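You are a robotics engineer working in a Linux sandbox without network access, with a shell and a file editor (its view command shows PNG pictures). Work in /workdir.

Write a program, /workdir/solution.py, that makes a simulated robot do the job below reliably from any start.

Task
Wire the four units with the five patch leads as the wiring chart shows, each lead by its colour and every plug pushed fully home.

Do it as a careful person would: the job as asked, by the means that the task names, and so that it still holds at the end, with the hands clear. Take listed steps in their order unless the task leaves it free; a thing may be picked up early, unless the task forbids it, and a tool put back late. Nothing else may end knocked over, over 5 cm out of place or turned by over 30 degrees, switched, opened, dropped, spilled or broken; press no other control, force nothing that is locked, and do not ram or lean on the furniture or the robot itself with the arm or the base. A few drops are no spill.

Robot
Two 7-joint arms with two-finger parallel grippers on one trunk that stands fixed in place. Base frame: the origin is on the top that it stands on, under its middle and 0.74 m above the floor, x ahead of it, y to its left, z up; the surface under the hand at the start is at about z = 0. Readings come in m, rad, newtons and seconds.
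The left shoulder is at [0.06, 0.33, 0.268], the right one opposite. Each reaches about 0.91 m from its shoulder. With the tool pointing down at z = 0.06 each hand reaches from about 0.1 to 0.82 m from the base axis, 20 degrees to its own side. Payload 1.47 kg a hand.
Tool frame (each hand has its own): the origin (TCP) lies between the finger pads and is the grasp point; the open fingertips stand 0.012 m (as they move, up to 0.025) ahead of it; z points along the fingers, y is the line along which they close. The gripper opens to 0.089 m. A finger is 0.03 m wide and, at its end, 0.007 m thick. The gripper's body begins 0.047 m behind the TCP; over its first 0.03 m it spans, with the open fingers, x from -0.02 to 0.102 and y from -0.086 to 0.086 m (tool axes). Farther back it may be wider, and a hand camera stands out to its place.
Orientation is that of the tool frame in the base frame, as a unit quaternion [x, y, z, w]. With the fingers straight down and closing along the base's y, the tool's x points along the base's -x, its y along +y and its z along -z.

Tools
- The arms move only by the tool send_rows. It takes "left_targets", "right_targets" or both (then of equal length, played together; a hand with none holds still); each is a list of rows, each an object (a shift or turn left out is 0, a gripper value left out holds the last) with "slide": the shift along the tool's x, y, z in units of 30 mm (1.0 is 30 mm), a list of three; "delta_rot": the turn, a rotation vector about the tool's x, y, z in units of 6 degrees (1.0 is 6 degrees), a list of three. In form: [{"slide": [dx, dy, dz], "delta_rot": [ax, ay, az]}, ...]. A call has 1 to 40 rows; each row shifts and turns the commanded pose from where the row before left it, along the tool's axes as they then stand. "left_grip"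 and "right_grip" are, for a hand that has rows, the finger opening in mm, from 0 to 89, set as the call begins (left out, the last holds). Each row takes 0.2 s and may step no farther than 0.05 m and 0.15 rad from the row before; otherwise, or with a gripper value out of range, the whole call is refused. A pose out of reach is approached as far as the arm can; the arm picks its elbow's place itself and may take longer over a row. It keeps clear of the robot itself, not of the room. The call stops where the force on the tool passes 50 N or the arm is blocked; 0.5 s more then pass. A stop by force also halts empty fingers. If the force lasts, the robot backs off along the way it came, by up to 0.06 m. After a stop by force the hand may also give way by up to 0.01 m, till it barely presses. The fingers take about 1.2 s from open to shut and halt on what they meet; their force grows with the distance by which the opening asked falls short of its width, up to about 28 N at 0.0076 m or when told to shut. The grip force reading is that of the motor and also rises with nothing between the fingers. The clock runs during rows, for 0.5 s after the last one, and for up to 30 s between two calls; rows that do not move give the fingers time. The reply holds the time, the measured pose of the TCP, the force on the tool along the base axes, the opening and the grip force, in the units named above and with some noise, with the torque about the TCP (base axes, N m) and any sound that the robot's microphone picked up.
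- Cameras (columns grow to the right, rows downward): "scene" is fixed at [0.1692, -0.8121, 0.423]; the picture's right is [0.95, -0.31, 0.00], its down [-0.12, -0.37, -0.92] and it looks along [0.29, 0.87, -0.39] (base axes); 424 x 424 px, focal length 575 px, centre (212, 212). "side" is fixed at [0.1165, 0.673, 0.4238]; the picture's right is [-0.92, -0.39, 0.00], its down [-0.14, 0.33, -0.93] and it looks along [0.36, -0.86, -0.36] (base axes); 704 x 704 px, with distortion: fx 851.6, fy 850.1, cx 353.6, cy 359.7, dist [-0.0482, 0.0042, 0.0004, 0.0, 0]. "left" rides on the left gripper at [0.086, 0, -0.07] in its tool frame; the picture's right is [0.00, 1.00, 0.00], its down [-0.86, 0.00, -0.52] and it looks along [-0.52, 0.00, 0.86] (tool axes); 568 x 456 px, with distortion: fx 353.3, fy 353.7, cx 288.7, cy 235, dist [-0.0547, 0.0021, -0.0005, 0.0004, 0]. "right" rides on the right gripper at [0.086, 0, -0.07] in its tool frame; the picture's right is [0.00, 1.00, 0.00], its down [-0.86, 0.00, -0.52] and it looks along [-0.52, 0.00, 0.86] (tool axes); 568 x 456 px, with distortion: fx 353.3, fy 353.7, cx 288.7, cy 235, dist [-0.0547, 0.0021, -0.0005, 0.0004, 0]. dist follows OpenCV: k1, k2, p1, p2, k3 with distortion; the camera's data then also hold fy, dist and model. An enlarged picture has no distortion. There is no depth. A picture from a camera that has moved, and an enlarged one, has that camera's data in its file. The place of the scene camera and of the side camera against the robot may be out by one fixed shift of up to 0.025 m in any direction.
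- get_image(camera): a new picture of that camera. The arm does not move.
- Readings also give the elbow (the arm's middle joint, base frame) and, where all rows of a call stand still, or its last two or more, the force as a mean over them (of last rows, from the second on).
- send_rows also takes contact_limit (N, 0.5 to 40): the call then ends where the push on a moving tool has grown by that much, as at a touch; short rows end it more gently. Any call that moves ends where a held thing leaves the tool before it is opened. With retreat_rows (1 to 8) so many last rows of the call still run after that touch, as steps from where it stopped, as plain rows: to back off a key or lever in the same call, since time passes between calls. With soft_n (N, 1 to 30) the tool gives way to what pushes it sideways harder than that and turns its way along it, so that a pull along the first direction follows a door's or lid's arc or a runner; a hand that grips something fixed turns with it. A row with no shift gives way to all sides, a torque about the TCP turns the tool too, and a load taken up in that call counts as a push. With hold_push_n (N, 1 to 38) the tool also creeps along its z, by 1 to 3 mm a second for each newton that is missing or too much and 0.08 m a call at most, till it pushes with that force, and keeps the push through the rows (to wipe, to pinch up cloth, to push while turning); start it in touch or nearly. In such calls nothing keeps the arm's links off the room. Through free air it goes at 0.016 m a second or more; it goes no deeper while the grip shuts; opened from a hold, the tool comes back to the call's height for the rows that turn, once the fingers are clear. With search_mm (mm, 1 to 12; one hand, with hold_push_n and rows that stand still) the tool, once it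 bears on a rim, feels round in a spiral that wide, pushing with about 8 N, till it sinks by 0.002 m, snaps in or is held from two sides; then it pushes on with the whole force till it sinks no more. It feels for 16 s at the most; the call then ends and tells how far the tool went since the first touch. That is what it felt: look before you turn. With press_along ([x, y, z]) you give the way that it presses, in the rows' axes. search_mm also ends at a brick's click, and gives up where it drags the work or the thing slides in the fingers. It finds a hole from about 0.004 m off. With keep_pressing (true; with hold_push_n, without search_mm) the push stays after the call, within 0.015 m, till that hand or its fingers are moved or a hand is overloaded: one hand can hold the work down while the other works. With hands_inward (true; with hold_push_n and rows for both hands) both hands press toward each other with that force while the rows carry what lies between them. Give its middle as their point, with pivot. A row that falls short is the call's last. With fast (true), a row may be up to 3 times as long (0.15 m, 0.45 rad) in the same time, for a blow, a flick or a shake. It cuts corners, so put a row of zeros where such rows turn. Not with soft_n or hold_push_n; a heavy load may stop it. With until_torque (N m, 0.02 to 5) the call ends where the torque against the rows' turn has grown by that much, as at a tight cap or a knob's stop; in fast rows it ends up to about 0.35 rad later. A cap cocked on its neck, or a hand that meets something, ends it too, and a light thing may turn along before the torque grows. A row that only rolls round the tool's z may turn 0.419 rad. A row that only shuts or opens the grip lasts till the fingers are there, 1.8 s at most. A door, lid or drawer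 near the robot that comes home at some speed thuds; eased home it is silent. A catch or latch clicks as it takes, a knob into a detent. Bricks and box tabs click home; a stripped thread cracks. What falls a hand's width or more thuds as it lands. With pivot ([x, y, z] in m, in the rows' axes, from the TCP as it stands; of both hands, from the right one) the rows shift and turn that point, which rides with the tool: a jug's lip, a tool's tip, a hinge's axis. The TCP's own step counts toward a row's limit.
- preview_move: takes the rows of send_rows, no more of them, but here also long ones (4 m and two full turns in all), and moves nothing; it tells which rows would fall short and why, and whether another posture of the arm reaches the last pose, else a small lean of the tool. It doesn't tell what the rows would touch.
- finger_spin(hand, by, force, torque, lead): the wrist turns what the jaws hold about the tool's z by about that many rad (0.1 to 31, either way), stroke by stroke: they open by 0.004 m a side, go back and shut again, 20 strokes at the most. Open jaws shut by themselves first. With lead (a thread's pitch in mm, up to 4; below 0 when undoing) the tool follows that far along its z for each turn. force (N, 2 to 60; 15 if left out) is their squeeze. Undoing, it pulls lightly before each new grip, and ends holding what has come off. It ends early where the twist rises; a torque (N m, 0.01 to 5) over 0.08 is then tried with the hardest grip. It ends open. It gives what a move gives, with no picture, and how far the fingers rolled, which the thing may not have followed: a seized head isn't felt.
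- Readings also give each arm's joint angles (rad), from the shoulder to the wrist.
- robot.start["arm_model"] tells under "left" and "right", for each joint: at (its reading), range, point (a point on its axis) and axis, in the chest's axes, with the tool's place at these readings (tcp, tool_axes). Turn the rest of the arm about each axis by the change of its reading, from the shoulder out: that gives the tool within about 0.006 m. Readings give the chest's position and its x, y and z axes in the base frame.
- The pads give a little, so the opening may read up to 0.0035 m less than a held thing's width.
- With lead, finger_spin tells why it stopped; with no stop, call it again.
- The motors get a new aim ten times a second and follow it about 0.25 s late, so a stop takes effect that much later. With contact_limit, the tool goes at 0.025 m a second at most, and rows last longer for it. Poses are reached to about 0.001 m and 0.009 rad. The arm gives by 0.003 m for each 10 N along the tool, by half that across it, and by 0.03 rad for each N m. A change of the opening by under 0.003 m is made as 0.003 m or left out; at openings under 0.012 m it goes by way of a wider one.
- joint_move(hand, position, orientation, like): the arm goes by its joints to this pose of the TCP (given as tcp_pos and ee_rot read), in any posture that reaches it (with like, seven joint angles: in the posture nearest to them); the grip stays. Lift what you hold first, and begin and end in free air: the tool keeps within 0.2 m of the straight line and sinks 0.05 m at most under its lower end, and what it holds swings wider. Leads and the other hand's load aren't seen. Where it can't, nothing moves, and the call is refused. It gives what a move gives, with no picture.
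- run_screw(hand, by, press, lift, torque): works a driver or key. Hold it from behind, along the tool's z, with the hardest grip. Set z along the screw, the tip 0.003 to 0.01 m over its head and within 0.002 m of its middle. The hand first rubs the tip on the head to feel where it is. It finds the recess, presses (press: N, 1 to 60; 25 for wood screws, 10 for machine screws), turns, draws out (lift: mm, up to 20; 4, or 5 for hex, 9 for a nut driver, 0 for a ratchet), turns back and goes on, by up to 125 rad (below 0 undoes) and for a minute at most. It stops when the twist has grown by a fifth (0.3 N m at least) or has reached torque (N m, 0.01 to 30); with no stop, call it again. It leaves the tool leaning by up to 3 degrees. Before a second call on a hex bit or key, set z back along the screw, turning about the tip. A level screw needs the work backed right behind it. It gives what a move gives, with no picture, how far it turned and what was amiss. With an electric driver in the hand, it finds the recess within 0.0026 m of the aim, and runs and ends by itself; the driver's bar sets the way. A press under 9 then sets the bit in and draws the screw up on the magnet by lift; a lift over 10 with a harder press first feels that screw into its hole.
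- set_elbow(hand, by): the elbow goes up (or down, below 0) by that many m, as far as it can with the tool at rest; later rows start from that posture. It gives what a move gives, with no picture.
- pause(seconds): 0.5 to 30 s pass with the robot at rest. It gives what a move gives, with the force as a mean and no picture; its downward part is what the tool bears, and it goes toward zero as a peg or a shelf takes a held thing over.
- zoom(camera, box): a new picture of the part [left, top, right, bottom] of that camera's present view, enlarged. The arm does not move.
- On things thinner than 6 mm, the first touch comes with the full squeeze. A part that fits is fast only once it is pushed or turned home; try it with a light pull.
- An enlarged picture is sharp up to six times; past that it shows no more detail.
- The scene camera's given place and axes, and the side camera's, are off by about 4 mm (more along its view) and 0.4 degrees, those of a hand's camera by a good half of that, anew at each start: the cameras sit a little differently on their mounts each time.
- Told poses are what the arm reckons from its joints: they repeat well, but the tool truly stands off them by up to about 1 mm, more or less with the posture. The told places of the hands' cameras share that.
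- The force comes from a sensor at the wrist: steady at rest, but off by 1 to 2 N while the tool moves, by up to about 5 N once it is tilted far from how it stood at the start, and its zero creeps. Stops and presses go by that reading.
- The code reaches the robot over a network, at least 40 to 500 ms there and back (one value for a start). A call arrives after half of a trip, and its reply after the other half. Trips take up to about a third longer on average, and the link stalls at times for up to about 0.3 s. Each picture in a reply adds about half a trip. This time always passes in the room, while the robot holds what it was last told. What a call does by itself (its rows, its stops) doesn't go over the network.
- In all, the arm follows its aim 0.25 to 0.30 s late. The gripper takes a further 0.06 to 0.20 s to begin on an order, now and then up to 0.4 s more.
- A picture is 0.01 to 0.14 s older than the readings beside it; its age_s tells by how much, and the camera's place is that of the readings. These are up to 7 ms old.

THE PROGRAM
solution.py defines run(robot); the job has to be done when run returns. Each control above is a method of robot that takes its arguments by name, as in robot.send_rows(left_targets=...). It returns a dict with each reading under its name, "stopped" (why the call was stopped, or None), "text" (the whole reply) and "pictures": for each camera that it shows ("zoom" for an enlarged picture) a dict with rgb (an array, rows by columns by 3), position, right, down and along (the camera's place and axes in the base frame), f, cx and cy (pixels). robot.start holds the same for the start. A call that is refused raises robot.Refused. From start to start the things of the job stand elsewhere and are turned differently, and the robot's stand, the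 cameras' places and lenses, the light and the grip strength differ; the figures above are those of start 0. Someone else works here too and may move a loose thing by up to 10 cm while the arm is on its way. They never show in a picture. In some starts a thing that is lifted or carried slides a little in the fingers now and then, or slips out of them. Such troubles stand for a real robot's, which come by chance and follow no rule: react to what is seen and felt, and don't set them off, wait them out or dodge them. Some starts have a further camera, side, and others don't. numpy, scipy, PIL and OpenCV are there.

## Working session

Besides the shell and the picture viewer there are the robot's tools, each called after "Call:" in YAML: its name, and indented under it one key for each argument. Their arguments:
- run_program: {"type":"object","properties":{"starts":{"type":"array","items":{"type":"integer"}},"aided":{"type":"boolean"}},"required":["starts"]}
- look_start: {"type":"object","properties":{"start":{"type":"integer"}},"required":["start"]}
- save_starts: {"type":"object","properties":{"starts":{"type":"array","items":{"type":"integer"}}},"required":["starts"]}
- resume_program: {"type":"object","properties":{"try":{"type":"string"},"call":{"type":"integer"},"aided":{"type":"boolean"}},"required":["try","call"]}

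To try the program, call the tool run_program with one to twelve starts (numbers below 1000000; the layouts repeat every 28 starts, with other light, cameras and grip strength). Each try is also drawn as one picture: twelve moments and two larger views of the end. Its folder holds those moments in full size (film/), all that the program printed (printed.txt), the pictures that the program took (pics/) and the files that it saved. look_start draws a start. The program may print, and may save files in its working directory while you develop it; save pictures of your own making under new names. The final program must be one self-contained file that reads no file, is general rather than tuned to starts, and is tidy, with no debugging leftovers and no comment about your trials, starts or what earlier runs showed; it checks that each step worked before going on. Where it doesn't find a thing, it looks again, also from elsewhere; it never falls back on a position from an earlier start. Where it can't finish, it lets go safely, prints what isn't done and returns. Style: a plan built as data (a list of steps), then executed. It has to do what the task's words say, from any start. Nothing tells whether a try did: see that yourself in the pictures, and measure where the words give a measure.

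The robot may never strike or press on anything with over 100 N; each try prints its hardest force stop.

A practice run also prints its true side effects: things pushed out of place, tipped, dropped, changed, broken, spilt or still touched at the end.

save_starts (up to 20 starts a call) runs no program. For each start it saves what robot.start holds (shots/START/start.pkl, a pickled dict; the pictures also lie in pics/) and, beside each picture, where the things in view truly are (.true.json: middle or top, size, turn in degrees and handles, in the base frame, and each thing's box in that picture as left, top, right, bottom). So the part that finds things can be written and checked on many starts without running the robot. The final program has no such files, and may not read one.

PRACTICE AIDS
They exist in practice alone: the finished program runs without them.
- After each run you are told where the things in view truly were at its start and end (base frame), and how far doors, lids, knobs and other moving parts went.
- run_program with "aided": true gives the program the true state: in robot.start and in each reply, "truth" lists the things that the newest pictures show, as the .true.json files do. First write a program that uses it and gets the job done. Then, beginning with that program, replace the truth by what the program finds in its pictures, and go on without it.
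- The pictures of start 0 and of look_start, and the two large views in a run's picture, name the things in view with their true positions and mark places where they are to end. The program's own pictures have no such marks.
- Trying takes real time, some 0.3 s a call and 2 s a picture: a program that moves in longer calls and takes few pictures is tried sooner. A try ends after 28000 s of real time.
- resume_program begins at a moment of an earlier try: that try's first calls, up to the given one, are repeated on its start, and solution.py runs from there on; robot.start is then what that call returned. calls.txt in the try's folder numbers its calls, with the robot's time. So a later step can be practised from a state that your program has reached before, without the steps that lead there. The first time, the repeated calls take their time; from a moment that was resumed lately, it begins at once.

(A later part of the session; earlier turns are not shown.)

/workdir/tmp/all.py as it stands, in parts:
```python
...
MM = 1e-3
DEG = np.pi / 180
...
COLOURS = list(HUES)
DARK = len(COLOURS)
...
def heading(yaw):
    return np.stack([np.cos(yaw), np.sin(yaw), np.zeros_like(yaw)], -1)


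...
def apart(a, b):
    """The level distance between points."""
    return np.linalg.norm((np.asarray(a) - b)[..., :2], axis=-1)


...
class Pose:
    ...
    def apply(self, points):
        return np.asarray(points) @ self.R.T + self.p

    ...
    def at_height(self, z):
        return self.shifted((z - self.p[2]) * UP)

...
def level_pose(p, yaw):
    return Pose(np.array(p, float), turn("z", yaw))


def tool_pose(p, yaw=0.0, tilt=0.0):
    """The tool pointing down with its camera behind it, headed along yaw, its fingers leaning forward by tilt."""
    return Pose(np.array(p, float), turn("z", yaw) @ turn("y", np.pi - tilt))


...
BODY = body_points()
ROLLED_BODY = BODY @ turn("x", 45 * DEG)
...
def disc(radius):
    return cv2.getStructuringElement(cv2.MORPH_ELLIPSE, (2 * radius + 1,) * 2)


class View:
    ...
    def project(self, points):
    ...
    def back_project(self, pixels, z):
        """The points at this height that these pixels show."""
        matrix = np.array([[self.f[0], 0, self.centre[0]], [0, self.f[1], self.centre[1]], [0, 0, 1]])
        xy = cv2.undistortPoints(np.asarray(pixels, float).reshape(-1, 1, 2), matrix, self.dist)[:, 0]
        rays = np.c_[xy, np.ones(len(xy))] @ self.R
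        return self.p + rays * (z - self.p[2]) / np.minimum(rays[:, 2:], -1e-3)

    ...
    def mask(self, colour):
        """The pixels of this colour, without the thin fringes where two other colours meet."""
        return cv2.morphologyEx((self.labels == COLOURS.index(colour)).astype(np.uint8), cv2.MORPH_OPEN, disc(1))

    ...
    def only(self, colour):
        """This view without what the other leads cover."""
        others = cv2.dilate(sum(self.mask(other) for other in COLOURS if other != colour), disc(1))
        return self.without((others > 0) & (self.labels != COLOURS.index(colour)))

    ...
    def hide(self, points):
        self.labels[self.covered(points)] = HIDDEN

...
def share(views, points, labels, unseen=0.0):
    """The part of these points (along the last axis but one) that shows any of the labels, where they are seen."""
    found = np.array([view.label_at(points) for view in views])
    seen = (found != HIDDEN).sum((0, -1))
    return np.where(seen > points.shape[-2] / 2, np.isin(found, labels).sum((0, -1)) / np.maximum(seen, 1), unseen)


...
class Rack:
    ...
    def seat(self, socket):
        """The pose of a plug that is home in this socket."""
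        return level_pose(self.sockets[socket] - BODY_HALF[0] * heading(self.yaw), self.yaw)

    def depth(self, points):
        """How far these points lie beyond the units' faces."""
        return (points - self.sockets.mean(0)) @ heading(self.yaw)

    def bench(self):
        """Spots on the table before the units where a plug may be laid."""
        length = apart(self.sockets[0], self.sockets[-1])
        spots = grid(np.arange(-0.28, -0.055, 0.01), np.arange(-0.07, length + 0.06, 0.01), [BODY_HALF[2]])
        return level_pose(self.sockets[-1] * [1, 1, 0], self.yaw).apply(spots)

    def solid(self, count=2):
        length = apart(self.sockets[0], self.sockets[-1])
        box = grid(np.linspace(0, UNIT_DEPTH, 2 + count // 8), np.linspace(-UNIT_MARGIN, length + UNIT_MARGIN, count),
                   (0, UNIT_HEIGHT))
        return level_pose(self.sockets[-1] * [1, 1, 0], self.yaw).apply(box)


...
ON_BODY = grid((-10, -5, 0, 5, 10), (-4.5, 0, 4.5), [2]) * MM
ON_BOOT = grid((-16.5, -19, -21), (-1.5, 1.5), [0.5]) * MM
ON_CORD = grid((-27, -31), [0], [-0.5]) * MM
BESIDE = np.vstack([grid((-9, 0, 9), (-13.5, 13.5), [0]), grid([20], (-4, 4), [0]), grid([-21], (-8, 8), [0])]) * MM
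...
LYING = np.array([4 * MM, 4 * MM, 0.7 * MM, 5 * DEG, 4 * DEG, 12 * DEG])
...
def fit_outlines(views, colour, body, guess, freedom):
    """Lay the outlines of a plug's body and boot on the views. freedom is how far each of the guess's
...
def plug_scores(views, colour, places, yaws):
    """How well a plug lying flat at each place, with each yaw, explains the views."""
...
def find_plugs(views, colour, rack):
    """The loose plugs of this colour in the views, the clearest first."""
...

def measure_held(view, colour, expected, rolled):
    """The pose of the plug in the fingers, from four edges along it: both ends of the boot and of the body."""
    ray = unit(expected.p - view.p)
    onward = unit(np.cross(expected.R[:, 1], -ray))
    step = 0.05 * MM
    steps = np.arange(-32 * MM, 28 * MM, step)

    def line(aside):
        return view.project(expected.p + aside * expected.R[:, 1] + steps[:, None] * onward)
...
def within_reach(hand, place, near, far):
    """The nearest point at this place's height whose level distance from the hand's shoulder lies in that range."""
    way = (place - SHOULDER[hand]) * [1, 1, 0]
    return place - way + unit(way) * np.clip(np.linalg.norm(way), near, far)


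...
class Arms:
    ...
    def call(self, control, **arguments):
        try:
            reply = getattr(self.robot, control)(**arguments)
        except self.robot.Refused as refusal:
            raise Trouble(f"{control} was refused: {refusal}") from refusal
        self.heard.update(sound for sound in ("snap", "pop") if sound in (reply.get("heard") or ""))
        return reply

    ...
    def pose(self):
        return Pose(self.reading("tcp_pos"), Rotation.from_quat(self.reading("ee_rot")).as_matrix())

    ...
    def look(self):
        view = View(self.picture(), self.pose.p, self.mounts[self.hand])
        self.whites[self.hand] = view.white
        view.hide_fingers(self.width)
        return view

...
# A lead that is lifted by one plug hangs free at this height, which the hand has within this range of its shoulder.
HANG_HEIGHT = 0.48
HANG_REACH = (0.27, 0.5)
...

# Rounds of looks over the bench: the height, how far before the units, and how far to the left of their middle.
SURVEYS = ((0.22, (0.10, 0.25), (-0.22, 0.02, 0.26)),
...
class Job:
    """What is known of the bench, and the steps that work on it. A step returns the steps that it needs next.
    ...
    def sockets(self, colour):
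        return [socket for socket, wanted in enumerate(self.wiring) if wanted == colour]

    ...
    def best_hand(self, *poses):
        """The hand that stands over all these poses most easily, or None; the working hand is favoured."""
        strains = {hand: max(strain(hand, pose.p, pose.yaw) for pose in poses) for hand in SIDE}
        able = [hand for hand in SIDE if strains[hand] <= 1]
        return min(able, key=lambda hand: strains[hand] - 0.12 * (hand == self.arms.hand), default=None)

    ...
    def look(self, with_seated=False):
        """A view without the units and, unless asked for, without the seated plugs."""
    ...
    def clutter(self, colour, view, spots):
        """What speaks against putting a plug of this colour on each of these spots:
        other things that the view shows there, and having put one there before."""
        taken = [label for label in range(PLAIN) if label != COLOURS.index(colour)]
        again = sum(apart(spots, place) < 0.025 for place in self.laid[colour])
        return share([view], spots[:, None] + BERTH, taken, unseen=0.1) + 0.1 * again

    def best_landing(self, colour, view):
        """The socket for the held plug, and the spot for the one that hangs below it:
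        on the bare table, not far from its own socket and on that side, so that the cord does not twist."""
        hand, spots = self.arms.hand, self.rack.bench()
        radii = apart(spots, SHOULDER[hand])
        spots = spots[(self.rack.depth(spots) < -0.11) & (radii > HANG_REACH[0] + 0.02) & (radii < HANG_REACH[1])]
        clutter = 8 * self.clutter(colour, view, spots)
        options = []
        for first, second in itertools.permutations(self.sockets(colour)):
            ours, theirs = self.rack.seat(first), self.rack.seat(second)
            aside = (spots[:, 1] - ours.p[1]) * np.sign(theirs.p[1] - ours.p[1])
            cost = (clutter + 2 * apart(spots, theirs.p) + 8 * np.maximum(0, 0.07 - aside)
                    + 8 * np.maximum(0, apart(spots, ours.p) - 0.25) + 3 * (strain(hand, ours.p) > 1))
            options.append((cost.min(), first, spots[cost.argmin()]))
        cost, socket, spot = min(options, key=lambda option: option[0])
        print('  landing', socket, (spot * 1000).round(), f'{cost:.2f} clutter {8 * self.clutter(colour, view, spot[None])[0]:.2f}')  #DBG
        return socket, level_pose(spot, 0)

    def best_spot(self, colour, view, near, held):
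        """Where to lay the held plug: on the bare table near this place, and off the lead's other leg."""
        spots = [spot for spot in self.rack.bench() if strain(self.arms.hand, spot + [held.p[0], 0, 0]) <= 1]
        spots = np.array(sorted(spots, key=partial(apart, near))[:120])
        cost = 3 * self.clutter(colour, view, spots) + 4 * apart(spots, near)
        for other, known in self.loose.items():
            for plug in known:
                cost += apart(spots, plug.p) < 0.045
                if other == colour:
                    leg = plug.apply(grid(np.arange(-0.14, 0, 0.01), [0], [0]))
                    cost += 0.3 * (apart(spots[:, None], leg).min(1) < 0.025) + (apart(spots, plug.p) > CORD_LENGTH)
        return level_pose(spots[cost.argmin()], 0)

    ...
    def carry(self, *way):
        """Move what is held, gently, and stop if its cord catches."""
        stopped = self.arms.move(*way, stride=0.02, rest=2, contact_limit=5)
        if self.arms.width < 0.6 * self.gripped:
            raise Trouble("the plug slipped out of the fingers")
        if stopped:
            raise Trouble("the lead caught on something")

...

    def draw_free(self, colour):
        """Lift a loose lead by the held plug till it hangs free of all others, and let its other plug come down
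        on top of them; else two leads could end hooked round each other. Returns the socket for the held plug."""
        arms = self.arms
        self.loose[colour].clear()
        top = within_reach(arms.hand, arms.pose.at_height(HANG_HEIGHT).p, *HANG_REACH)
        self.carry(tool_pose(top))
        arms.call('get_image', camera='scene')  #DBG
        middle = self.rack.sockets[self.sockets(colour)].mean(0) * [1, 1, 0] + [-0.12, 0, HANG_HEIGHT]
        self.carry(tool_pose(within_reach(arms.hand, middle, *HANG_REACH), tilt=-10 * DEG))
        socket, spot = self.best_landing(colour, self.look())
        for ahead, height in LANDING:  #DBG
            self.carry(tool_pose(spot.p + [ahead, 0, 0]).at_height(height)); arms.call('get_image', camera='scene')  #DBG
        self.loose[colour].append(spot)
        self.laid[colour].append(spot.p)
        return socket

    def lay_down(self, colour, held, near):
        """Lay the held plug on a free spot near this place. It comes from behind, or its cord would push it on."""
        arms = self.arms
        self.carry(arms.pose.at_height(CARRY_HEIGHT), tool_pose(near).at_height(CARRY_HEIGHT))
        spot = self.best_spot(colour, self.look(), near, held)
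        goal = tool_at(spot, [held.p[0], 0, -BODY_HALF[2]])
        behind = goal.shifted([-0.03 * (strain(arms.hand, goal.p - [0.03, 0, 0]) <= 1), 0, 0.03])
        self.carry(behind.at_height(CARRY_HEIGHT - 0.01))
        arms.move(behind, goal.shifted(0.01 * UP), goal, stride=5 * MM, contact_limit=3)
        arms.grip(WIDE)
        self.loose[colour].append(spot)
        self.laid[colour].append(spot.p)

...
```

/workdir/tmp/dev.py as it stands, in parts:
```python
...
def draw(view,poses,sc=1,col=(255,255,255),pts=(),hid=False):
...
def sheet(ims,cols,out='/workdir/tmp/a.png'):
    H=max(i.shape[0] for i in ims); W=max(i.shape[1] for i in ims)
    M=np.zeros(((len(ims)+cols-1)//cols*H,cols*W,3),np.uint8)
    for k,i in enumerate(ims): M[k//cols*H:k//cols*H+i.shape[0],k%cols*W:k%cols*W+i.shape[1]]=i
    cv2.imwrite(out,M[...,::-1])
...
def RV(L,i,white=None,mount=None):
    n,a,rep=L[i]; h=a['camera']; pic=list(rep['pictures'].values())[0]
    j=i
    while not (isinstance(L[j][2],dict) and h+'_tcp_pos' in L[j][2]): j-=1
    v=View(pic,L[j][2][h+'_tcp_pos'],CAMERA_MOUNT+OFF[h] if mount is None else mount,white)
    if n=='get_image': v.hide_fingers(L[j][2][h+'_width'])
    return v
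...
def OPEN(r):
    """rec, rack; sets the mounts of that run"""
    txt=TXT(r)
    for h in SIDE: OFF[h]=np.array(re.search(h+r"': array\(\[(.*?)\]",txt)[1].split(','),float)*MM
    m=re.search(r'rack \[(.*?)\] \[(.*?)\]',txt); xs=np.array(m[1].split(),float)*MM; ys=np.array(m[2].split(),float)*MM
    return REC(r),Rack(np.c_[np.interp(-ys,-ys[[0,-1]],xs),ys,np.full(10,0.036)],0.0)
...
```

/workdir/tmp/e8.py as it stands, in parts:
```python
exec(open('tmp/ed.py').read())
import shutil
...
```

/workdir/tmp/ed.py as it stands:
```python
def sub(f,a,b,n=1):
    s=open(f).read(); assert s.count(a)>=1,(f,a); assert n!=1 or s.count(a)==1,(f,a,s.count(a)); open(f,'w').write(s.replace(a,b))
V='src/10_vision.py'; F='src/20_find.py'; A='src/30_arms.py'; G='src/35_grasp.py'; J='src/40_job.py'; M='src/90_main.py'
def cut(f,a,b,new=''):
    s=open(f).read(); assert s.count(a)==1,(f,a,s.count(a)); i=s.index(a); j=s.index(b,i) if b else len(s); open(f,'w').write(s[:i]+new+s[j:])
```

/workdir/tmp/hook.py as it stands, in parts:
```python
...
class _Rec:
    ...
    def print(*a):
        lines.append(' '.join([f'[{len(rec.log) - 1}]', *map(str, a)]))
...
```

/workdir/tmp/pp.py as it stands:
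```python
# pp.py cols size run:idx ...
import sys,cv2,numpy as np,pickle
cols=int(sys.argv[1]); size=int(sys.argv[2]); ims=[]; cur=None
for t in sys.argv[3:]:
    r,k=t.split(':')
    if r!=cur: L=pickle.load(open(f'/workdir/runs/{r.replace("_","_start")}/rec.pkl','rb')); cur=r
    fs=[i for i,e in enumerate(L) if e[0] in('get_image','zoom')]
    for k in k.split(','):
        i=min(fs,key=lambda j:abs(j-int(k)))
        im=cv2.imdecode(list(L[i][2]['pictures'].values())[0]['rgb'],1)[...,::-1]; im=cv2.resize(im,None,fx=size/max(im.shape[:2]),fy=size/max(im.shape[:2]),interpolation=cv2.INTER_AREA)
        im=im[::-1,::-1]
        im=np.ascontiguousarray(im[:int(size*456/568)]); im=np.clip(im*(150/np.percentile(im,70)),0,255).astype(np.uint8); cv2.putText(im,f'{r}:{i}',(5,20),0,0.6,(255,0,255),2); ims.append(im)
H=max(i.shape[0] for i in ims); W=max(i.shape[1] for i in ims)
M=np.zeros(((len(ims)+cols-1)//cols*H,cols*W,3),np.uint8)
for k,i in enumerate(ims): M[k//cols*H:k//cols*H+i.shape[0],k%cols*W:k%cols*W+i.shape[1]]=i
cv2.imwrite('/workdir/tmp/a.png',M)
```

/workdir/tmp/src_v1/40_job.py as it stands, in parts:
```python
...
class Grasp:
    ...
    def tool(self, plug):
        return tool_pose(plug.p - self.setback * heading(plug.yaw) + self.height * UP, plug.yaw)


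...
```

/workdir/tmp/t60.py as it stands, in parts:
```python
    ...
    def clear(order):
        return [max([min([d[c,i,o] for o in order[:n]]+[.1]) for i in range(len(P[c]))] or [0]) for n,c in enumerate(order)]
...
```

View /workdir/tmp/a.png

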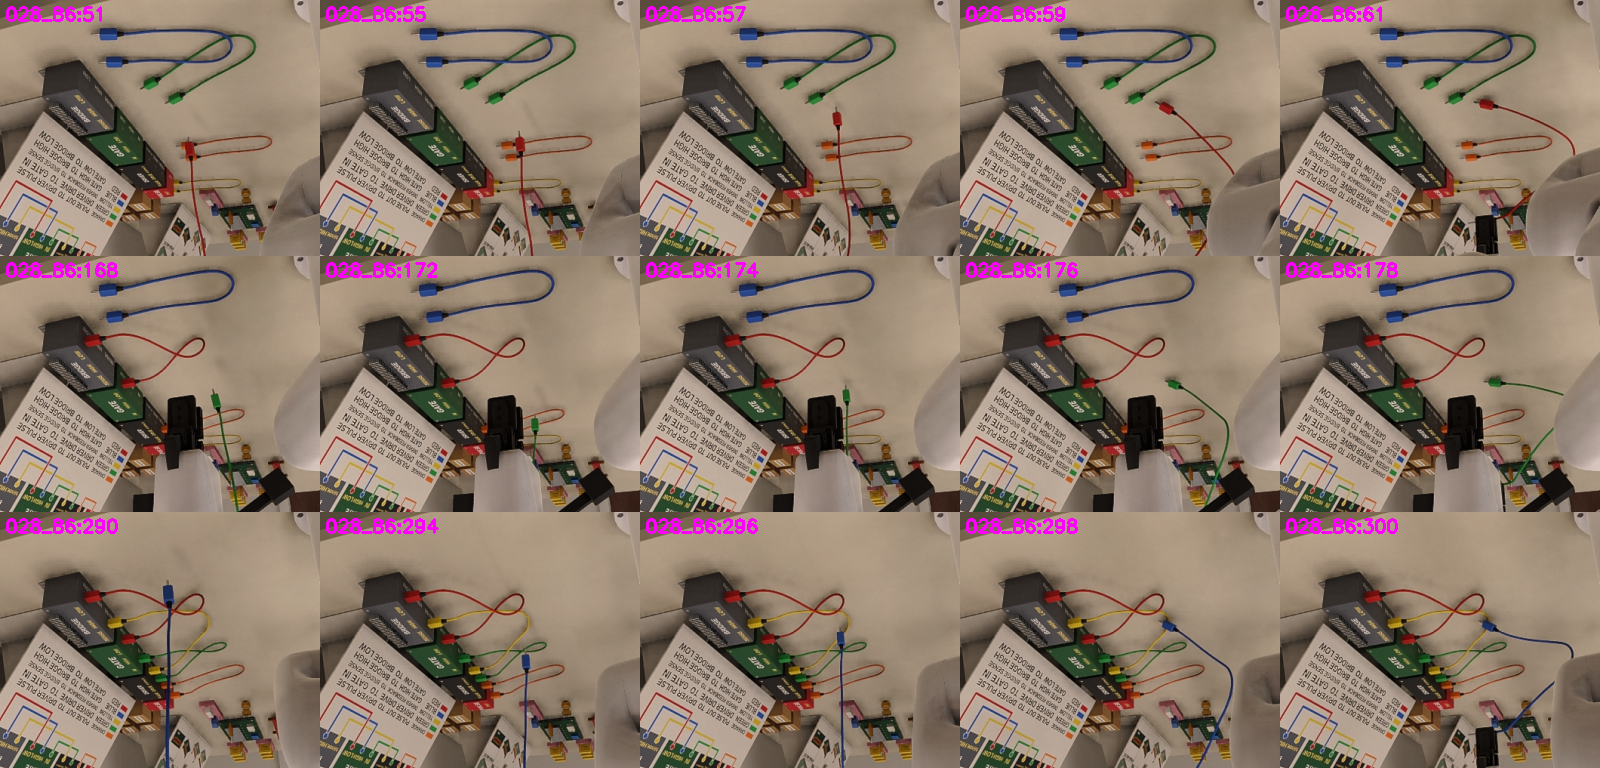

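```bash
cd /workdir && for r in 85 86; do grep -E " aim |entered|searched|landing" runs/028_start$r/log.txt | cut -c1-110; done; sed -n '/^\[313\]/,/^\[343\]/p' runs/028_start86/log.txt | cut -c1-150; python3 tmp/pp.py 4 400 028_86:292,316,318,320,63,236,379,395
```

```text
[53]   landing 8 [340. -84.   7.] 0.21 clutter 0.00
[63] aim [-6.4  0.  20.5] pitch -0.6 ring [-1.1  0.2  0. ] 0.34
[65]   entered 4.9 [-9.1 -0.2 -0.1] [-3.9 -2.7  0.1] 
[87] aim [-6.7  0.  20.7] pitch -0.2 ring [-0.5  0.2  0. ] 0.38
[89]   entered 4.5 [-9.5 -0.1 -0.7] [-1.9  0.2 -2.4] 
[113]   landing 9 [340. -54.   7.] 0.29 clutter 0.00
[123] aim [-6.  -0.  20.1] pitch -0.3 ring [-0.7  0.2  0. ] 0.3
[125]   entered 4.4 [-9.6  0.1 -0.4] [-4.5 -2.   2.2] 
[145] aim [-6.1  0.  19.5] pitch -0.2 ring [-1.5  0.1  0. ] 0.41
[147]   entered 4.7 [-9.3  0.3 -0.2] [-2.4 -1.2  1.4] 
[172]   landing 0 [340. 106.   7.] 0.21 clutter 0.00
[182] aim [-6.4 -0.  19.7] pitch -0.4 ring [-0.6  0.6  0. ] 0.32
[184]   entered 4.5 [-9.5 -0.  -0. ] [-2.6 -0.7 -0.7] 
[203] aim [-6.6  0.  19.2] pitch 0.0 ring [-0.4  0.8  0. ] 0.46
[205]   entered 4.4 [-9.6 -0.  -0.5] [-2.7  1.   1.2] 
[226]   landing 2 [340. -44.   7.] 0.21 clutter 0.00
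[236] aim [-7.  -0.  19.7] pitch -0.8 ring [-0.4  0.2  0. ] 0.31
[238]   entered 2.5 [-11.5  -0.5  -0.3] [-0.2  0.8  0.1] stopped in row 7 (
[239]   searched 10.6 [-3.4  0.5  1.1] [-1.1  0.3 -0.1] stopped in row 3 (left hand): it sank and bears again,
[263] aim [-6.7 -0.  20.4] pitch -0.5 ring [-1.1 -0.1  0. ] 0.34
[265]   entered 4.8 [-9.2  0.2 -0. ] [-3.  -1.1 -0.4] 
[289]   landing 7 [340. -54.   7.] 0.26 clutter 0.00
[299] aim [-5.8  0.  20.1] pitch 0.0 ring [0.6 0.4 0. ] 0.3
[301]   entered 2.5 [-11.5   0.    0.2] [-0.5  1.2  0.6] stopped in row 7 (
[302]   searched 9.8 [-4.2  0.   1. ] [-0.6  0.4  0.1] stopped in row 3 (left hand): it sank and bears again, 
[326] aim [-6.8  0.  20.6] pitch 1.0 ring [-0.6  0.7  0. ] 0.28
[328]   entered 4.5 [-9.5 -0.2 -0.2] [-2.3  0.  -0.2] 
[53]   landing 9 [ 340. -104.    7.] 0.22 clutter 0.00
[63] aim [-5.4  0.  20.2] pitch -3.9 ring [-0.4  0.3  0. ] 0.22
[65]   entered 2.3 [-11.7  -0.4   0. ] [-0.2  0.4  0.3] stopped in row 7 (
[66]   searched 10.5 [-3.5  0.2  1.1] [-1.  -0.4  0.1] stopped in row 3 (right hand): it sank and bears again,
[87] aim [-5.6  0.  20. ] pitch 0.7 ring [-0.4  0.4  0. ] 0.31
[89]   entered 4.6 [-9.4 -0.1 -0.5] [-2.4 -0.3 -1.4] 
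[112]   landing 0 [340. 106.   7.] 0.21 clutter 0.00
[122] aim [-5.9  0.  19.5] pitch -0.0 ring [-1.   0.3  0. ] 0.28
[124]   entered 4.3 [-9.7 -0.4 -0.2] [-2.1  1.   1. ] 
[143] aim [-6.4  0.  20.6] pitch 0.3 ring [-0.6 -0.1  0. ] 0.33
[145]   entered 4.0 [-10.    0.5  -0.5] [-2.1  0.7 -0.7] 
[170]   landing 2 [340. -44.   7.] 0.21 clutter 0.00
[180] aim [-6.3 -0.  20.2] pitch -0.2 ring [-1.2  0.1  0. ] 0.29
[182]   entered 4.4 [-9.6 -0.3 -0.1] [-2.6 -0.7  1.3] 
[207] aim [-6.4  0.  20.5] pitch -0.9 ring [-0.8  0.5  0. ] 0.23
[209]   entered 5.1 [-8.9 -0.2  0.2] [-3.8 -1.6  1.9] 
[233]   landing 7 [340. -64.   7.] 0.27 clutter 0.00
[243] aim [-13.5   0.   19.7] pitch -3.6 ring [-1.5 -0.1  0. ] 0.27
[245]   entered 4.6 [-9.4 -0.4 -0.2] [-2.5 -0.1  0.7] 
[267] aim [-6.2  0.  20.9] pitch 0.4 ring [-1.1  0.1  0. ] 0.31
[269]   entered 3.7 [-10.3   0.   -0.2] [-2.6 -0.6 -1.3] 
[292]   landing 8 [ 340. -104.    7.] 0.31 clutter 0.09
[302] aim [-6.2  0.  19.5] pitch -0.3 ring [-1.2  0.2  0. ] 0.29
[304]   entered 4.4 [-9.6 -0.1  0.2] [-2.6  0.1 -1.3] 
[369]   landing 5 [ 340. -194.    7.] 0.35 clutter 0.12
[379] aim [-4.2  0.  23.6] pitch 1.9 ring [-0.4  0.3  0. ] 0.31
[381]   entered 1.4 [-12.6   0.2   0.4] [ 0.  -0.1  0.1] stopped in row 7 (
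[382]   searched 9.2 [-4.8  0.5  1.9] [-1.   0.  -0.4] stopped in row 3 (right hand): it sank and bears again,
[419] aim [-6.4  0.  20.3] pitch -1.7 ring [-0.7  0.4  0. ] 0.27
[421]   entered 4.3 [-9.7 -0.1 -0.7] [-3.9 -2.1  1.7] 
[313]   socket 8 [0.9 0.4 0. ] [0.97, 0.72, 0.6]
[313] == plug_in blue 2 720.5
[317] loose b(295 -100 8 23)
[321] loose 
[334] loose 
[343] loose 
```

View /workdir/tmp/a.png

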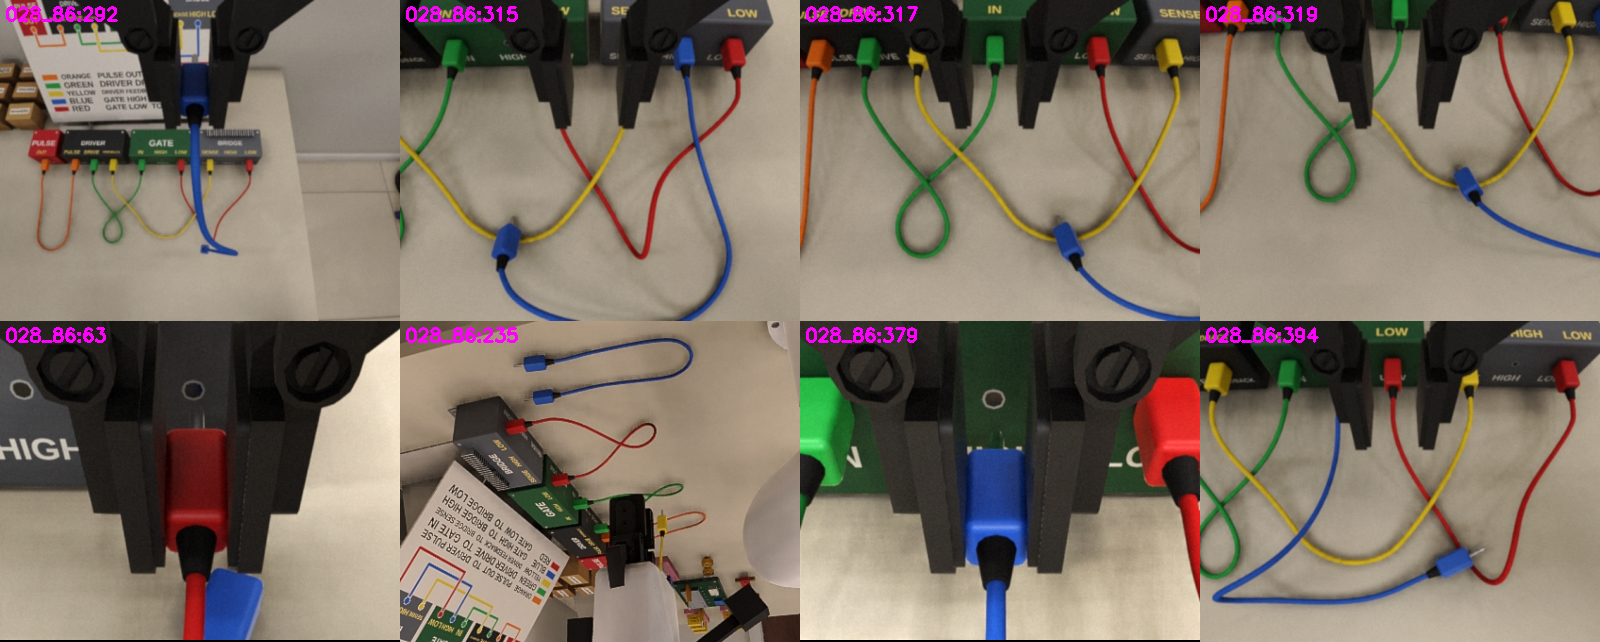

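```bash
cd /workdir && python3 - <<'EOF'
exec(open('/workdir/tmp/dev.py').read())
ims=[]
for r,idx in (('028_start85',(53,113,172,226,289)),('028_start86',(53,112,170,233,292))):
    L,rack=OPEN(r)
    for i in idx:
        v=RV(L,i); im=np.clip(v.rgb*170,0,255).astype(np.uint8)
        for dx in (-0.04,-0.06,-0.08):
            p=v.tool.p+[dx,0,-0.36]; cv2.circle(im,tuple(int(k) for k in v.project(p)),2,(255,0,255),-1)
        ims.append(np.ascontiguousarray(im[::-1,::-1][200:456,170:400]))
sheet([cv2.resize(i,None,fx=1.3,fy=1.3) for i in ims],5)
EOF
```

```text
(no output)
```

View /workdir/tmp/a.png

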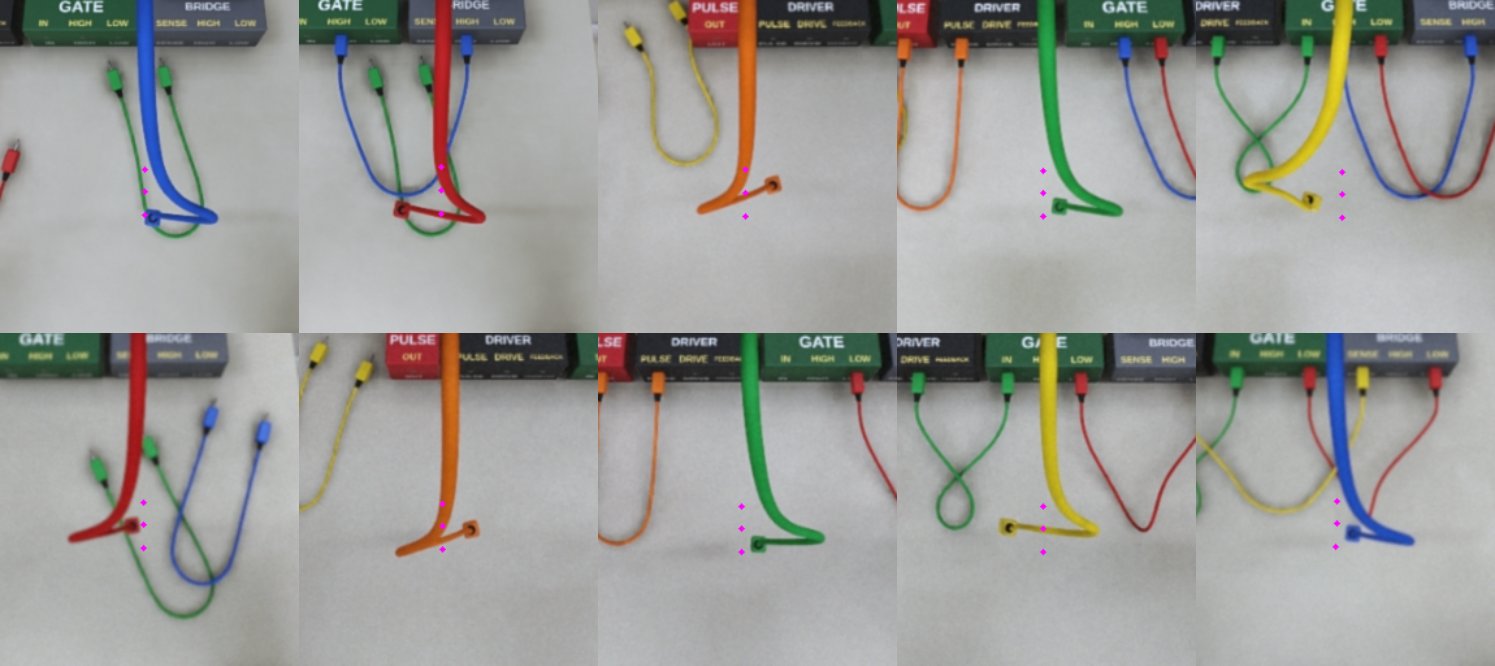

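```bash
cd /workdir && python3 - <<'EOF'
exec(open('/workdir/tmp/dev.py').read())
for r,idx,cs in (('028_start85',(53,113,172,226,289),'blue red orange green yellow'),('028_start86',(53,112,170,233,292,369),'red orange green yellow blue blue')):
    L,rack=OPEN(r)
    for i,c in zip(idx,cs.split()):
        v=RV(L,i); px=np.argwhere(v.mask(c))[:,::-1]
        pts=v.back_project(px,v.tool.p[2]-0.05); loc=(pts-v.tool.p)
        k=loc[:,0]<-0.04
        print(r,i,c,len(px),k.sum(),(loc[:,1].mean()*1000).round(1),(loc[k,1].mean()*1000).round(1), (loc[k,1].max()*1000+loc[k,1].min()*1000).round(1))
L,rack=OPEN('028_start86'); ims=[]
for idx in ((315,317),(319,321)):
    vs=[RV(L,i) for i in idx]
    for v in vs: v.hide(rack.solid())
    vo=[v.only('blue') for v in vs]
    print(idx,[p.p for p in find_plugs(vs,'blue',rack)])
    for z in (7,10,13):
      for yaw in (10,23,35):
        g=level_pose(np.array([295,-100,z])*MM,yaw*DEG)
        for body in (BODY,ROLLED_BODY):
            p,a=fit_outlines(vo,'blue',body,g,LYING); print(z,yaw,(p.p*1000).round(1),round(p.yaw/DEG),round(p.R[2,0]/DEG),round(p.R[2,1]/DEG),round(a,2),end=' | ')
        print()
    ims+=[draw(v,[p],2)[::-1,::-1][300:800,300:900].copy() for v in vs]
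sheet(ims,2)
EOF
```

```text
028_start85 53 blue 5005 1545 0.4 -6.1 -108.6
028_start85 113 red 7664 1509 43.1 0.2 2.3
028_start85 172 orange 7701 1489 18.2 8.2 89.5
028_start85 226 green 7596 1260 -8.7 -6.4 -19.3
028_start85 289 yellow 4966 1463 5.6 12.3 28.4
028_start86 53 red 7308 1209 44.3 5.1 17.7
028_start86 112 orange 7538 1518 16.9 6.1 27.4
028_start86 170 green 6454 1192 -7.5 -7.1 -20.3
028_start86 233 yellow 4814 1250 1.0 -1.9 -1.2
028_start86 292 blue 4834 1349 -0.5 -9.3 -110.6
028_start86 369 blue 4733 1373 -0.0 -7.5 -109.4
(315, 317) [array([ 0.29, -0.1 ,  0.01])]
7 10 [294.8 -99.6   8.3] 22 4 1 0.58 | 7 10 [295.8 -99.9   7. ] 21 0 17 0.56 | 
7 23 [294.8 -99.5   8.4] 22 4 0 0.58 | 7 23 [295.1 -99.9   7.7] 19 -4 17 0.53 | 
7 35 [294.7 -99.6   8.6] 22 5 -1 0.63 | 7 35 [294.6 -98.7   7.9] 24 -3 0 0.4 | 
10 10 [294.7 -99.3  10. ] 22 4 -3 0.67 | 10 10 [294.9 -99.4  10.5] 21 1 18 0.55 | 
10 23 [294.7 -99.2  10.1] 22 3 -3 0.68 | 10 23 [294.6 -99.3  10.7] 22 1 19 0.56 | 
10 35 [294.7 -99.3  10. ] 22 4 -3 0.68 | 10 35 [294.7 -99.3   9.9] 31 -1 4 0.5 | 
13 10 [294.7 -98.7  12.4] 22 3 -4 0.66 | 13 10 [294.8 -99.   12.4] 22 3 18 0.58 | 
13 23 [294.7 -98.8  12.5] 22 4 -4 0.67 | 13 23 [294.8 -99.   12.5] 22 3 18 0.55 | 
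13 35 [294.7 -98.7  12.4] 22 4 -3 0.68 | 13 35 [294.5 -99.1  12.2] 36 5 -4 0.51 | 
(319, 321) []
7 10 [ 296.3 -100.3    7.5] 28 -1 -14 0.65 | 7 10 [ 296.4 -100.4    7.6] 28 0 20 0.64 | 
7 23 [296.1 -99.9   8. ] 29 1 -11 0.65 | 7 23 [ 296.4 -100.4    7.6] 27 -1 20 0.62 | 
7 35 [ 296.1 -100.1    7.8] 29 -2 -12 0.66 | 7 35 [ 296.5 -100.3    7.4] 28 0 19 0.62 | 
10 10 [295.8 -99.9   8.9] 28 -2 -13 0.66 | 10 10 [ 296.1 -100.4    8.4] 27 -1 20 0.65 | 
10 23 [ 296.  -100.     8.7] 29 -1 -13 0.67 | 10 23 [ 296.2 -100.5    8.2] 27 -1 20 0.66 | 
10 35 [296.  -99.9   8.7] 29 -1 -13 0.67 | 10 35 [ 296.1 -100.3    8.6] 27 -1 21 0.64 | 
13 10 [295.3 -98.9  12.2] 28 0 -15 0.64 | 13 10 [295.2 -99.2  12.9] 27 -1 23 0.62 | 
13 23 [295.3 -99.   12.1] 28 1 -15 0.64 | 13 23 [295.3 -99.1  12.8] 28 0 22 0.63 | 
13 35 [295.4 -99.1  11.7] 28 0 -15 0.65 | 13 35 [295.4 -99.   12.9] 29 0 22 0.61 | 
```

```bash
cd /workdir && python3 - <<'EOF'
exec(open('/workdir/tmp/dev.py').read())
L,rack=OPEN('028_start86'); ims=[]
for idx in ((315,317),(319,321)):
    vs=[RV(L,i) for i in idx]
    for v in vs: v.hide(rack.solid())
    vo=[v.only('blue') for v in vs]
    for z in (7,10,13,16,19):
        g=level_pose(np.array([295,-100,z])*MM,24*DEG); lab=4
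        print(z,plug_scores(vo,'blue',g.p[None],np.array([24*DEG])),[round(float(share(vo,g.apply(m),w,-1)),2) for m,w in ((ON_BODY,lab),(ON_BOOT,DARK),(ON_CORD,lab),(BESIDE,lab))])
    g=level_pose(np.array([295,-100,9])*MM,24*DEG)
    for v in vo:
        c=v.project(g.p).astype(int); 
        im=draw(v,[g],4,hid=True); lab=cv2.resize(((v.labels==4)*200+(v.labels==DARK)*100).astype(np.uint8),None,fx=4,fy=4,interpolation=0)
        sl=np.s_[max(0,c[1]*4-220):c[1]*4+180,max(0,c[0]*4-180):c[0]*4+180]
        ims.append(np.vstack([im[sl][::-1,::-1],np.dstack([lab[sl][::-1,::-1]]*3)]))
sheet(ims,4)
EOF
```

```text
7 [[0.6]] [0.9, 0.42, 0.25, 0.06]
10 [[0.58]] [0.9, 0.25, 0.5, 0.06]
13 [[0.55]] [0.9, 0.17, 0.5, 0.06]
16 [[0.52]] [0.9, 0.08, 0.5, 0.06]
19 [[0.49]] [0.77, 0.08, 0.5, 0.0]
7 [[0.36]] [0.83, 0.0, 0.0, 0.11]
10 [[0.39]] [0.9, 0.0, 0.0, 0.11]
13 [[0.36]] [0.83, 0.0, 0.0, 0.11]
16 [[0.38]] [0.87, 0.0, 0.0, 0.11]
19 [[0.31]] [0.67, 0.0, 0.0, 0.06]
```

View /workdir/tmp/a.png

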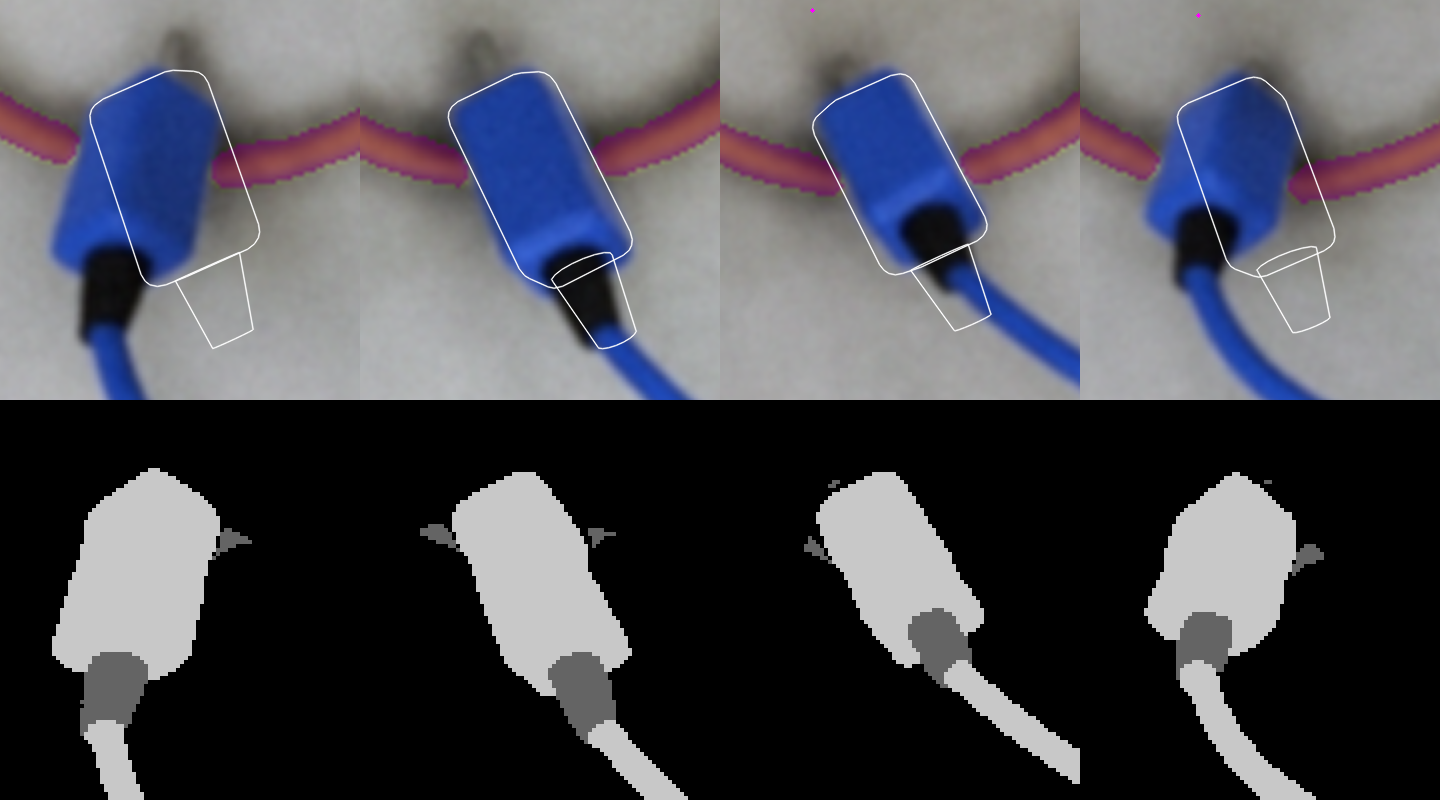

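```bash
cd /workdir && cat > tmp/e9.py <<'EOF'
exec(open('tmp/ed.py').read())
sub(F,'''def measure_held(''','''def bend_side(view, colour):
    """To which side, left (1) or right (-1), the lead that hangs from the fingers is bent. A cord keeps
    the bend in which it lay; hanging, its upper part, which is near and so looks thick, bulges the other way."""
    pixels = np.argwhere(cv2.morphologyEx(view.mask(colour), cv2.MORPH_OPEN, disc(2)))[:, ::-1]
    if not len(pixels):
        return 1
    ahead, aside, _ = (view.back_project(pixels, view.tool.p[2] - 0.05) - view.tool.p).T
    upper = (ahead < -0.06) & (abs(aside) < 0.035)
    print('  bulge', upper.sum(), (aside[upper].mean() * 1000).round(1))  #DBG
    return -1 if aside[upper].sum() > 0 else 1


def measure_held(''')
cut(J,'HANG_HEIGHT = 0.48','# Rounds of looks','''HANG_HEIGHT = 0.47
HANG_REACH = (0.27, 0.5)

# The hand's way while the hanging plug comes down on a spot: ahead of the spot, toward the cord's bend, and up.
LANDING = np.array([[0.085, 0.017, HANG_HEIGHT], [0.085, 0.017, 0.4], [0.04, -0.06, 0.32], [0, -0.12, 0.22]])

# Points round a spot, denser toward its middle, where the table should be bare for a plug to be laid there.
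BERTH = np.vstack([radius * heading(np.arange(0, 360, 10) * DEG + 50 * radius) for radius in np.arange(4, 57, 2) * MM])

''')
cut(J,'    def best_landing(','    def best_spot(','''    def best_landing(self, colour, view, ours, theirs):
        """The spot for the plug that hangs below the held one, given the seats of the two: on the bare table,
        near its own seat and on that side, and where a hand can take it."""
        side = np.sign(theirs.p[1] - ours.p[1])
        spots = self.rack.bench()
        spots = spots[self.rack.depth(spots) < -0.11]
        starts = spots + LANDING[0] * [1, side, 1]
        misses = [apart(start, within_reach(self.arms.hand, start, *HANG_REACH)) for start in starts]
        awkward = [self.best_hand(level_pose(spot, side * 80 * DEG), theirs) is None for spot in spots]
        cost = (12 * self.clutter(colour, view, spots) + apart(spots, theirs.p) + 30 * np.array(misses) + awkward
                + 8 * np.maximum(0, 0.09 - side * (spots - ours.p)[:, 1]) + 8 * np.maximum(0, apart(spots, ours.p) - 0.27))
        print('  landing', side, (spots[cost.argmin()] * 1000).round(), f'{cost.min():.2f} clutter {12 * self.clutter(colour, view, spots[[cost.argmin()]])[0]:.2f}')  #DBG
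        return spots[cost.argmin()]

''')
cut(J,'    def draw_free(','    def lay_down(','''    def draw_free(self, colour):
        """Lift a loose lead by the held plug till it hangs free of all others, and let its other plug come down
        on top of them; else two leads could end hooked round each other. Returns the socket for the held plug,
        which is the one that keeps the cord from twisting."""
        arms = self.arms
        self.loose[colour].clear()
        middle = self.rack.sockets[self.sockets(colour)].mean(0) * [1, 1, 0] + [-0.12, 0, HANG_HEIGHT]
        self.carry(tool_pose(within_reach(arms.hand, arms.pose.at_height(HANG_HEIGHT).p, *HANG_REACH)),
                   tool_pose(within_reach(arms.hand, middle, *HANG_REACH), tilt=-10 * DEG))
        view = self.look()
        side = bend_side(view, colour)
        theirs, ours = self.sockets(colour)[::side]
        spot = self.best_landing(colour, view, self.rack.seat(ours), self.rack.seat(theirs))
        way = spot * [1, 1, 0] + LANDING * [1, side, 1]
        self.carry(*(tool_pose(within_reach(arms.hand, place, *HANG_REACH)) for place in way))
        arms.call('get_image', camera='scene')  #DBG
        self.loose[colour].append(level_pose(spot, side * 60 * DEG))
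        self.laid[colour].append(spot)
        return ours

''')
sub(J,'cost = 3 * self.clutter(colour, view, spots) + 4 * apart(spots, near)','cost = 6 * self.clutter(colour, view, spots) + 4 * apart(spots, near)')
sub(J,'return share([view], spots[:, None] + BERTH, taken, unseen=0.1) + 0.1 * again','return share([view], spots[:, None] + BERTH, taken, unseen=0.05) + 0.03 * again')
EOF
python3 tmp/e9.py; python3 - <<'EOF'
exec(open('/workdir/tmp/dev.py').read())
for r,idx,cs in (('028_start85',(53,113,172,226,289),'blue red orange green yellow'),('028_start86',(53,112,170,233,292,369),'red orange green yellow blue blue')):
    L,rack=OPEN(r)
    j=Job.__new__(Job); j.rack=rack; j.laid={c:[] for c in COLOURS}; j.wiring=("orange", "orange", "green", "yellow", "green", "blue", "red", "yellow", "blue", "red")
    class A_: pass
    j.arms=A_()
    for i,c in zip(idx,cs.split()):
        v=RV(L,i); v.hide(rack.solid()); j.arms.hand=L[i][1]['camera']
        print(c,j.arms.hand,end=''); s=bend_side(v,c); t,o=j.sockets(c)[::s]; t0=time.time(); j.best_landing(c,v,rack.seat(o),rack.seat(t))
print(time.time()-t0)
EOF
```

```text
blue right  bulge 897 -8.4
  landing 1.0 [350. -84.   7.] 0.10 clutter 0.00
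red right  bulge 875 -0.4
  landing 1.0 [350. -34.   7.] 0.14 clutter 0.00
orange left  bulge 716 2.3
  landing -1.0 [350.  86.   7.] 0.10 clutter 0.00
green left  bulge 615 -9.9
  landing 1.0 [350.  46.   7.] 0.10 clutter 0.00
yellow left  bulge 710 17.2
  landing -1.0 [240. -74.   7.] 0.24 clutter 0.00
red right  bulge 607 8.2
  landing -1.0 [ 310. -354.    7.] 0.25 clutter 0.10
orange left  bulge 743 2.2
  landing -1.0 [340.  86.   7.] 0.11 clutter 0.00
green left  bulge 510 -10.6
  landing 1.0 [340.  46.   7.] 0.11 clutter 0.00
yellow left  bulge 612 -2.7
  landing 1.0 [300. -64.   7.] 0.18 clutter 0.01
blue right  bulge 703 -10.5
  landing 1.0 [240. -74.   7.] 0.21 clutter 0.00
blue right  bulge 735 -9.5
  landing 1.0 [240. -74.   7.] 0.21 clutter 0.00
0.24548029899597168
```

```bash
cd /workdir && python3 - <<'EOF'
exec(open('/workdir/tmp/dev.py').read())
for r,idx,cs in (('028_start85',(53,113,172,226,289),'blue red orange green yellow'),('028_start86',(53,112,170,233,292,369),'red orange green yellow blue blue')):
    L,rack=OPEN(r)
    for i,c in zip(idx,cs.split()):
        view=RV(L,i); view.hide(rack.solid()); print(c,end=' ')
        for d in (2,3,4):
            pixels = np.argwhere(cv2.morphologyEx(view.mask(c), cv2.MORPH_OPEN, disc(d)))[:, ::-1]
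            ahead, aside, _ = (view.back_project(pixels, view.tool.p[2] - 0.05) - view.tool.p).T
            k=abs(aside)<0.035; ahead,aside=ahead[k],aside[k]
            print([round(aside[ahead<np.percentile(ahead,q)].mean()*1000,1) for q in (3,10,25)],end=' | ')
        print()
EOF
```

```text
blue [np.float64(-9.8), np.float64(-10.1), np.float64(-7.9)] | [np.float64(-10.2), np.float64(-10.6), np.float64(-7.6)] | [np.float64(-10.4), np.float64(-10.2), np.float64(-6.1)] | 
red [np.float64(-6.1), np.float64(-1.1), np.float64(-0.2)] | [np.float64(-6.0), np.float64(-0.5), np.float64(-0.3)] | [np.float64(-4.9), np.float64(0.9), np.float64(0.8)] | 
orange [np.float64(9.5), np.float64(4.7), np.float64(1.7)] | [np.float64(9.6), np.float64(4.8), np.float64(1.8)] | [np.float64(7.8), np.float64(3.2), np.float64(1.3)] | 
green [np.float64(-13.6), np.float64(-11.6), np.float64(-7.1)] | [np.float64(-14.3), np.float64(-11.8), np.float64(-7.1)] | [np.float64(-13.9), np.float64(-10.7), np.float64(-5.9)] | 
yellow [np.float64(9.9), np.float64(14.9), np.float64(15.5)] | [np.float64(9.5), np.float64(17.4), np.float64(14.7)] | [np.float64(9.4), np.float64(18.6), np.float64(14.5)] | 
red [np.float64(15.2), np.float64(10.1), np.float64(6.1)] | [np.float64(15.0), np.float64(10.1), np.float64(6.2)] | [np.float64(10.3), np.float64(7.2), np.float64(4.2)] | 
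orange [np.float64(10.2), np.float64(4.4), np.float64(1.5)] | [np.float64(10.1), np.float64(4.7), np.float64(1.7)] | [np.float64(6.0), np.float64(1.6), np.float64(0.6)] | 
green [np.float64(-7.1), np.float64(-11.6), np.float64(-7.6)] | [np.float64(-7.2), np.float64(-11.6), np.float64(-7.6)] | [np.float64(-7.2), np.float64(-9.5), np.float64(-5.8)] | 
yellow [np.float64(-4.0), np.float64(-2.2), np.float64(-2.6)] | [np.float64(-2.1), np.float64(-4.3), np.float64(-3.0)] | [np.float64(-11.7), np.float64(-6.4), np.float64(-3.2)] | 
blue [np.float64(-15.9), np.float64(-13.0), np.float64(-8.7)] | [np.float64(-16.1), np.float64(-13.0), np.float64(-8.8)] | [np.float64(-15.1), np.float64(-12.7), np.float64(-7.8)] | 
blue [np.float64(-13.6), np.float64(-12.1), np.float64(-8.0)] | [np.float64(-13.9), np.float64(-12.1), np.float64(-8.0)] | [np.float64(-13.4), np.float64(-11.6), np.float64(-6.7)] | 
```

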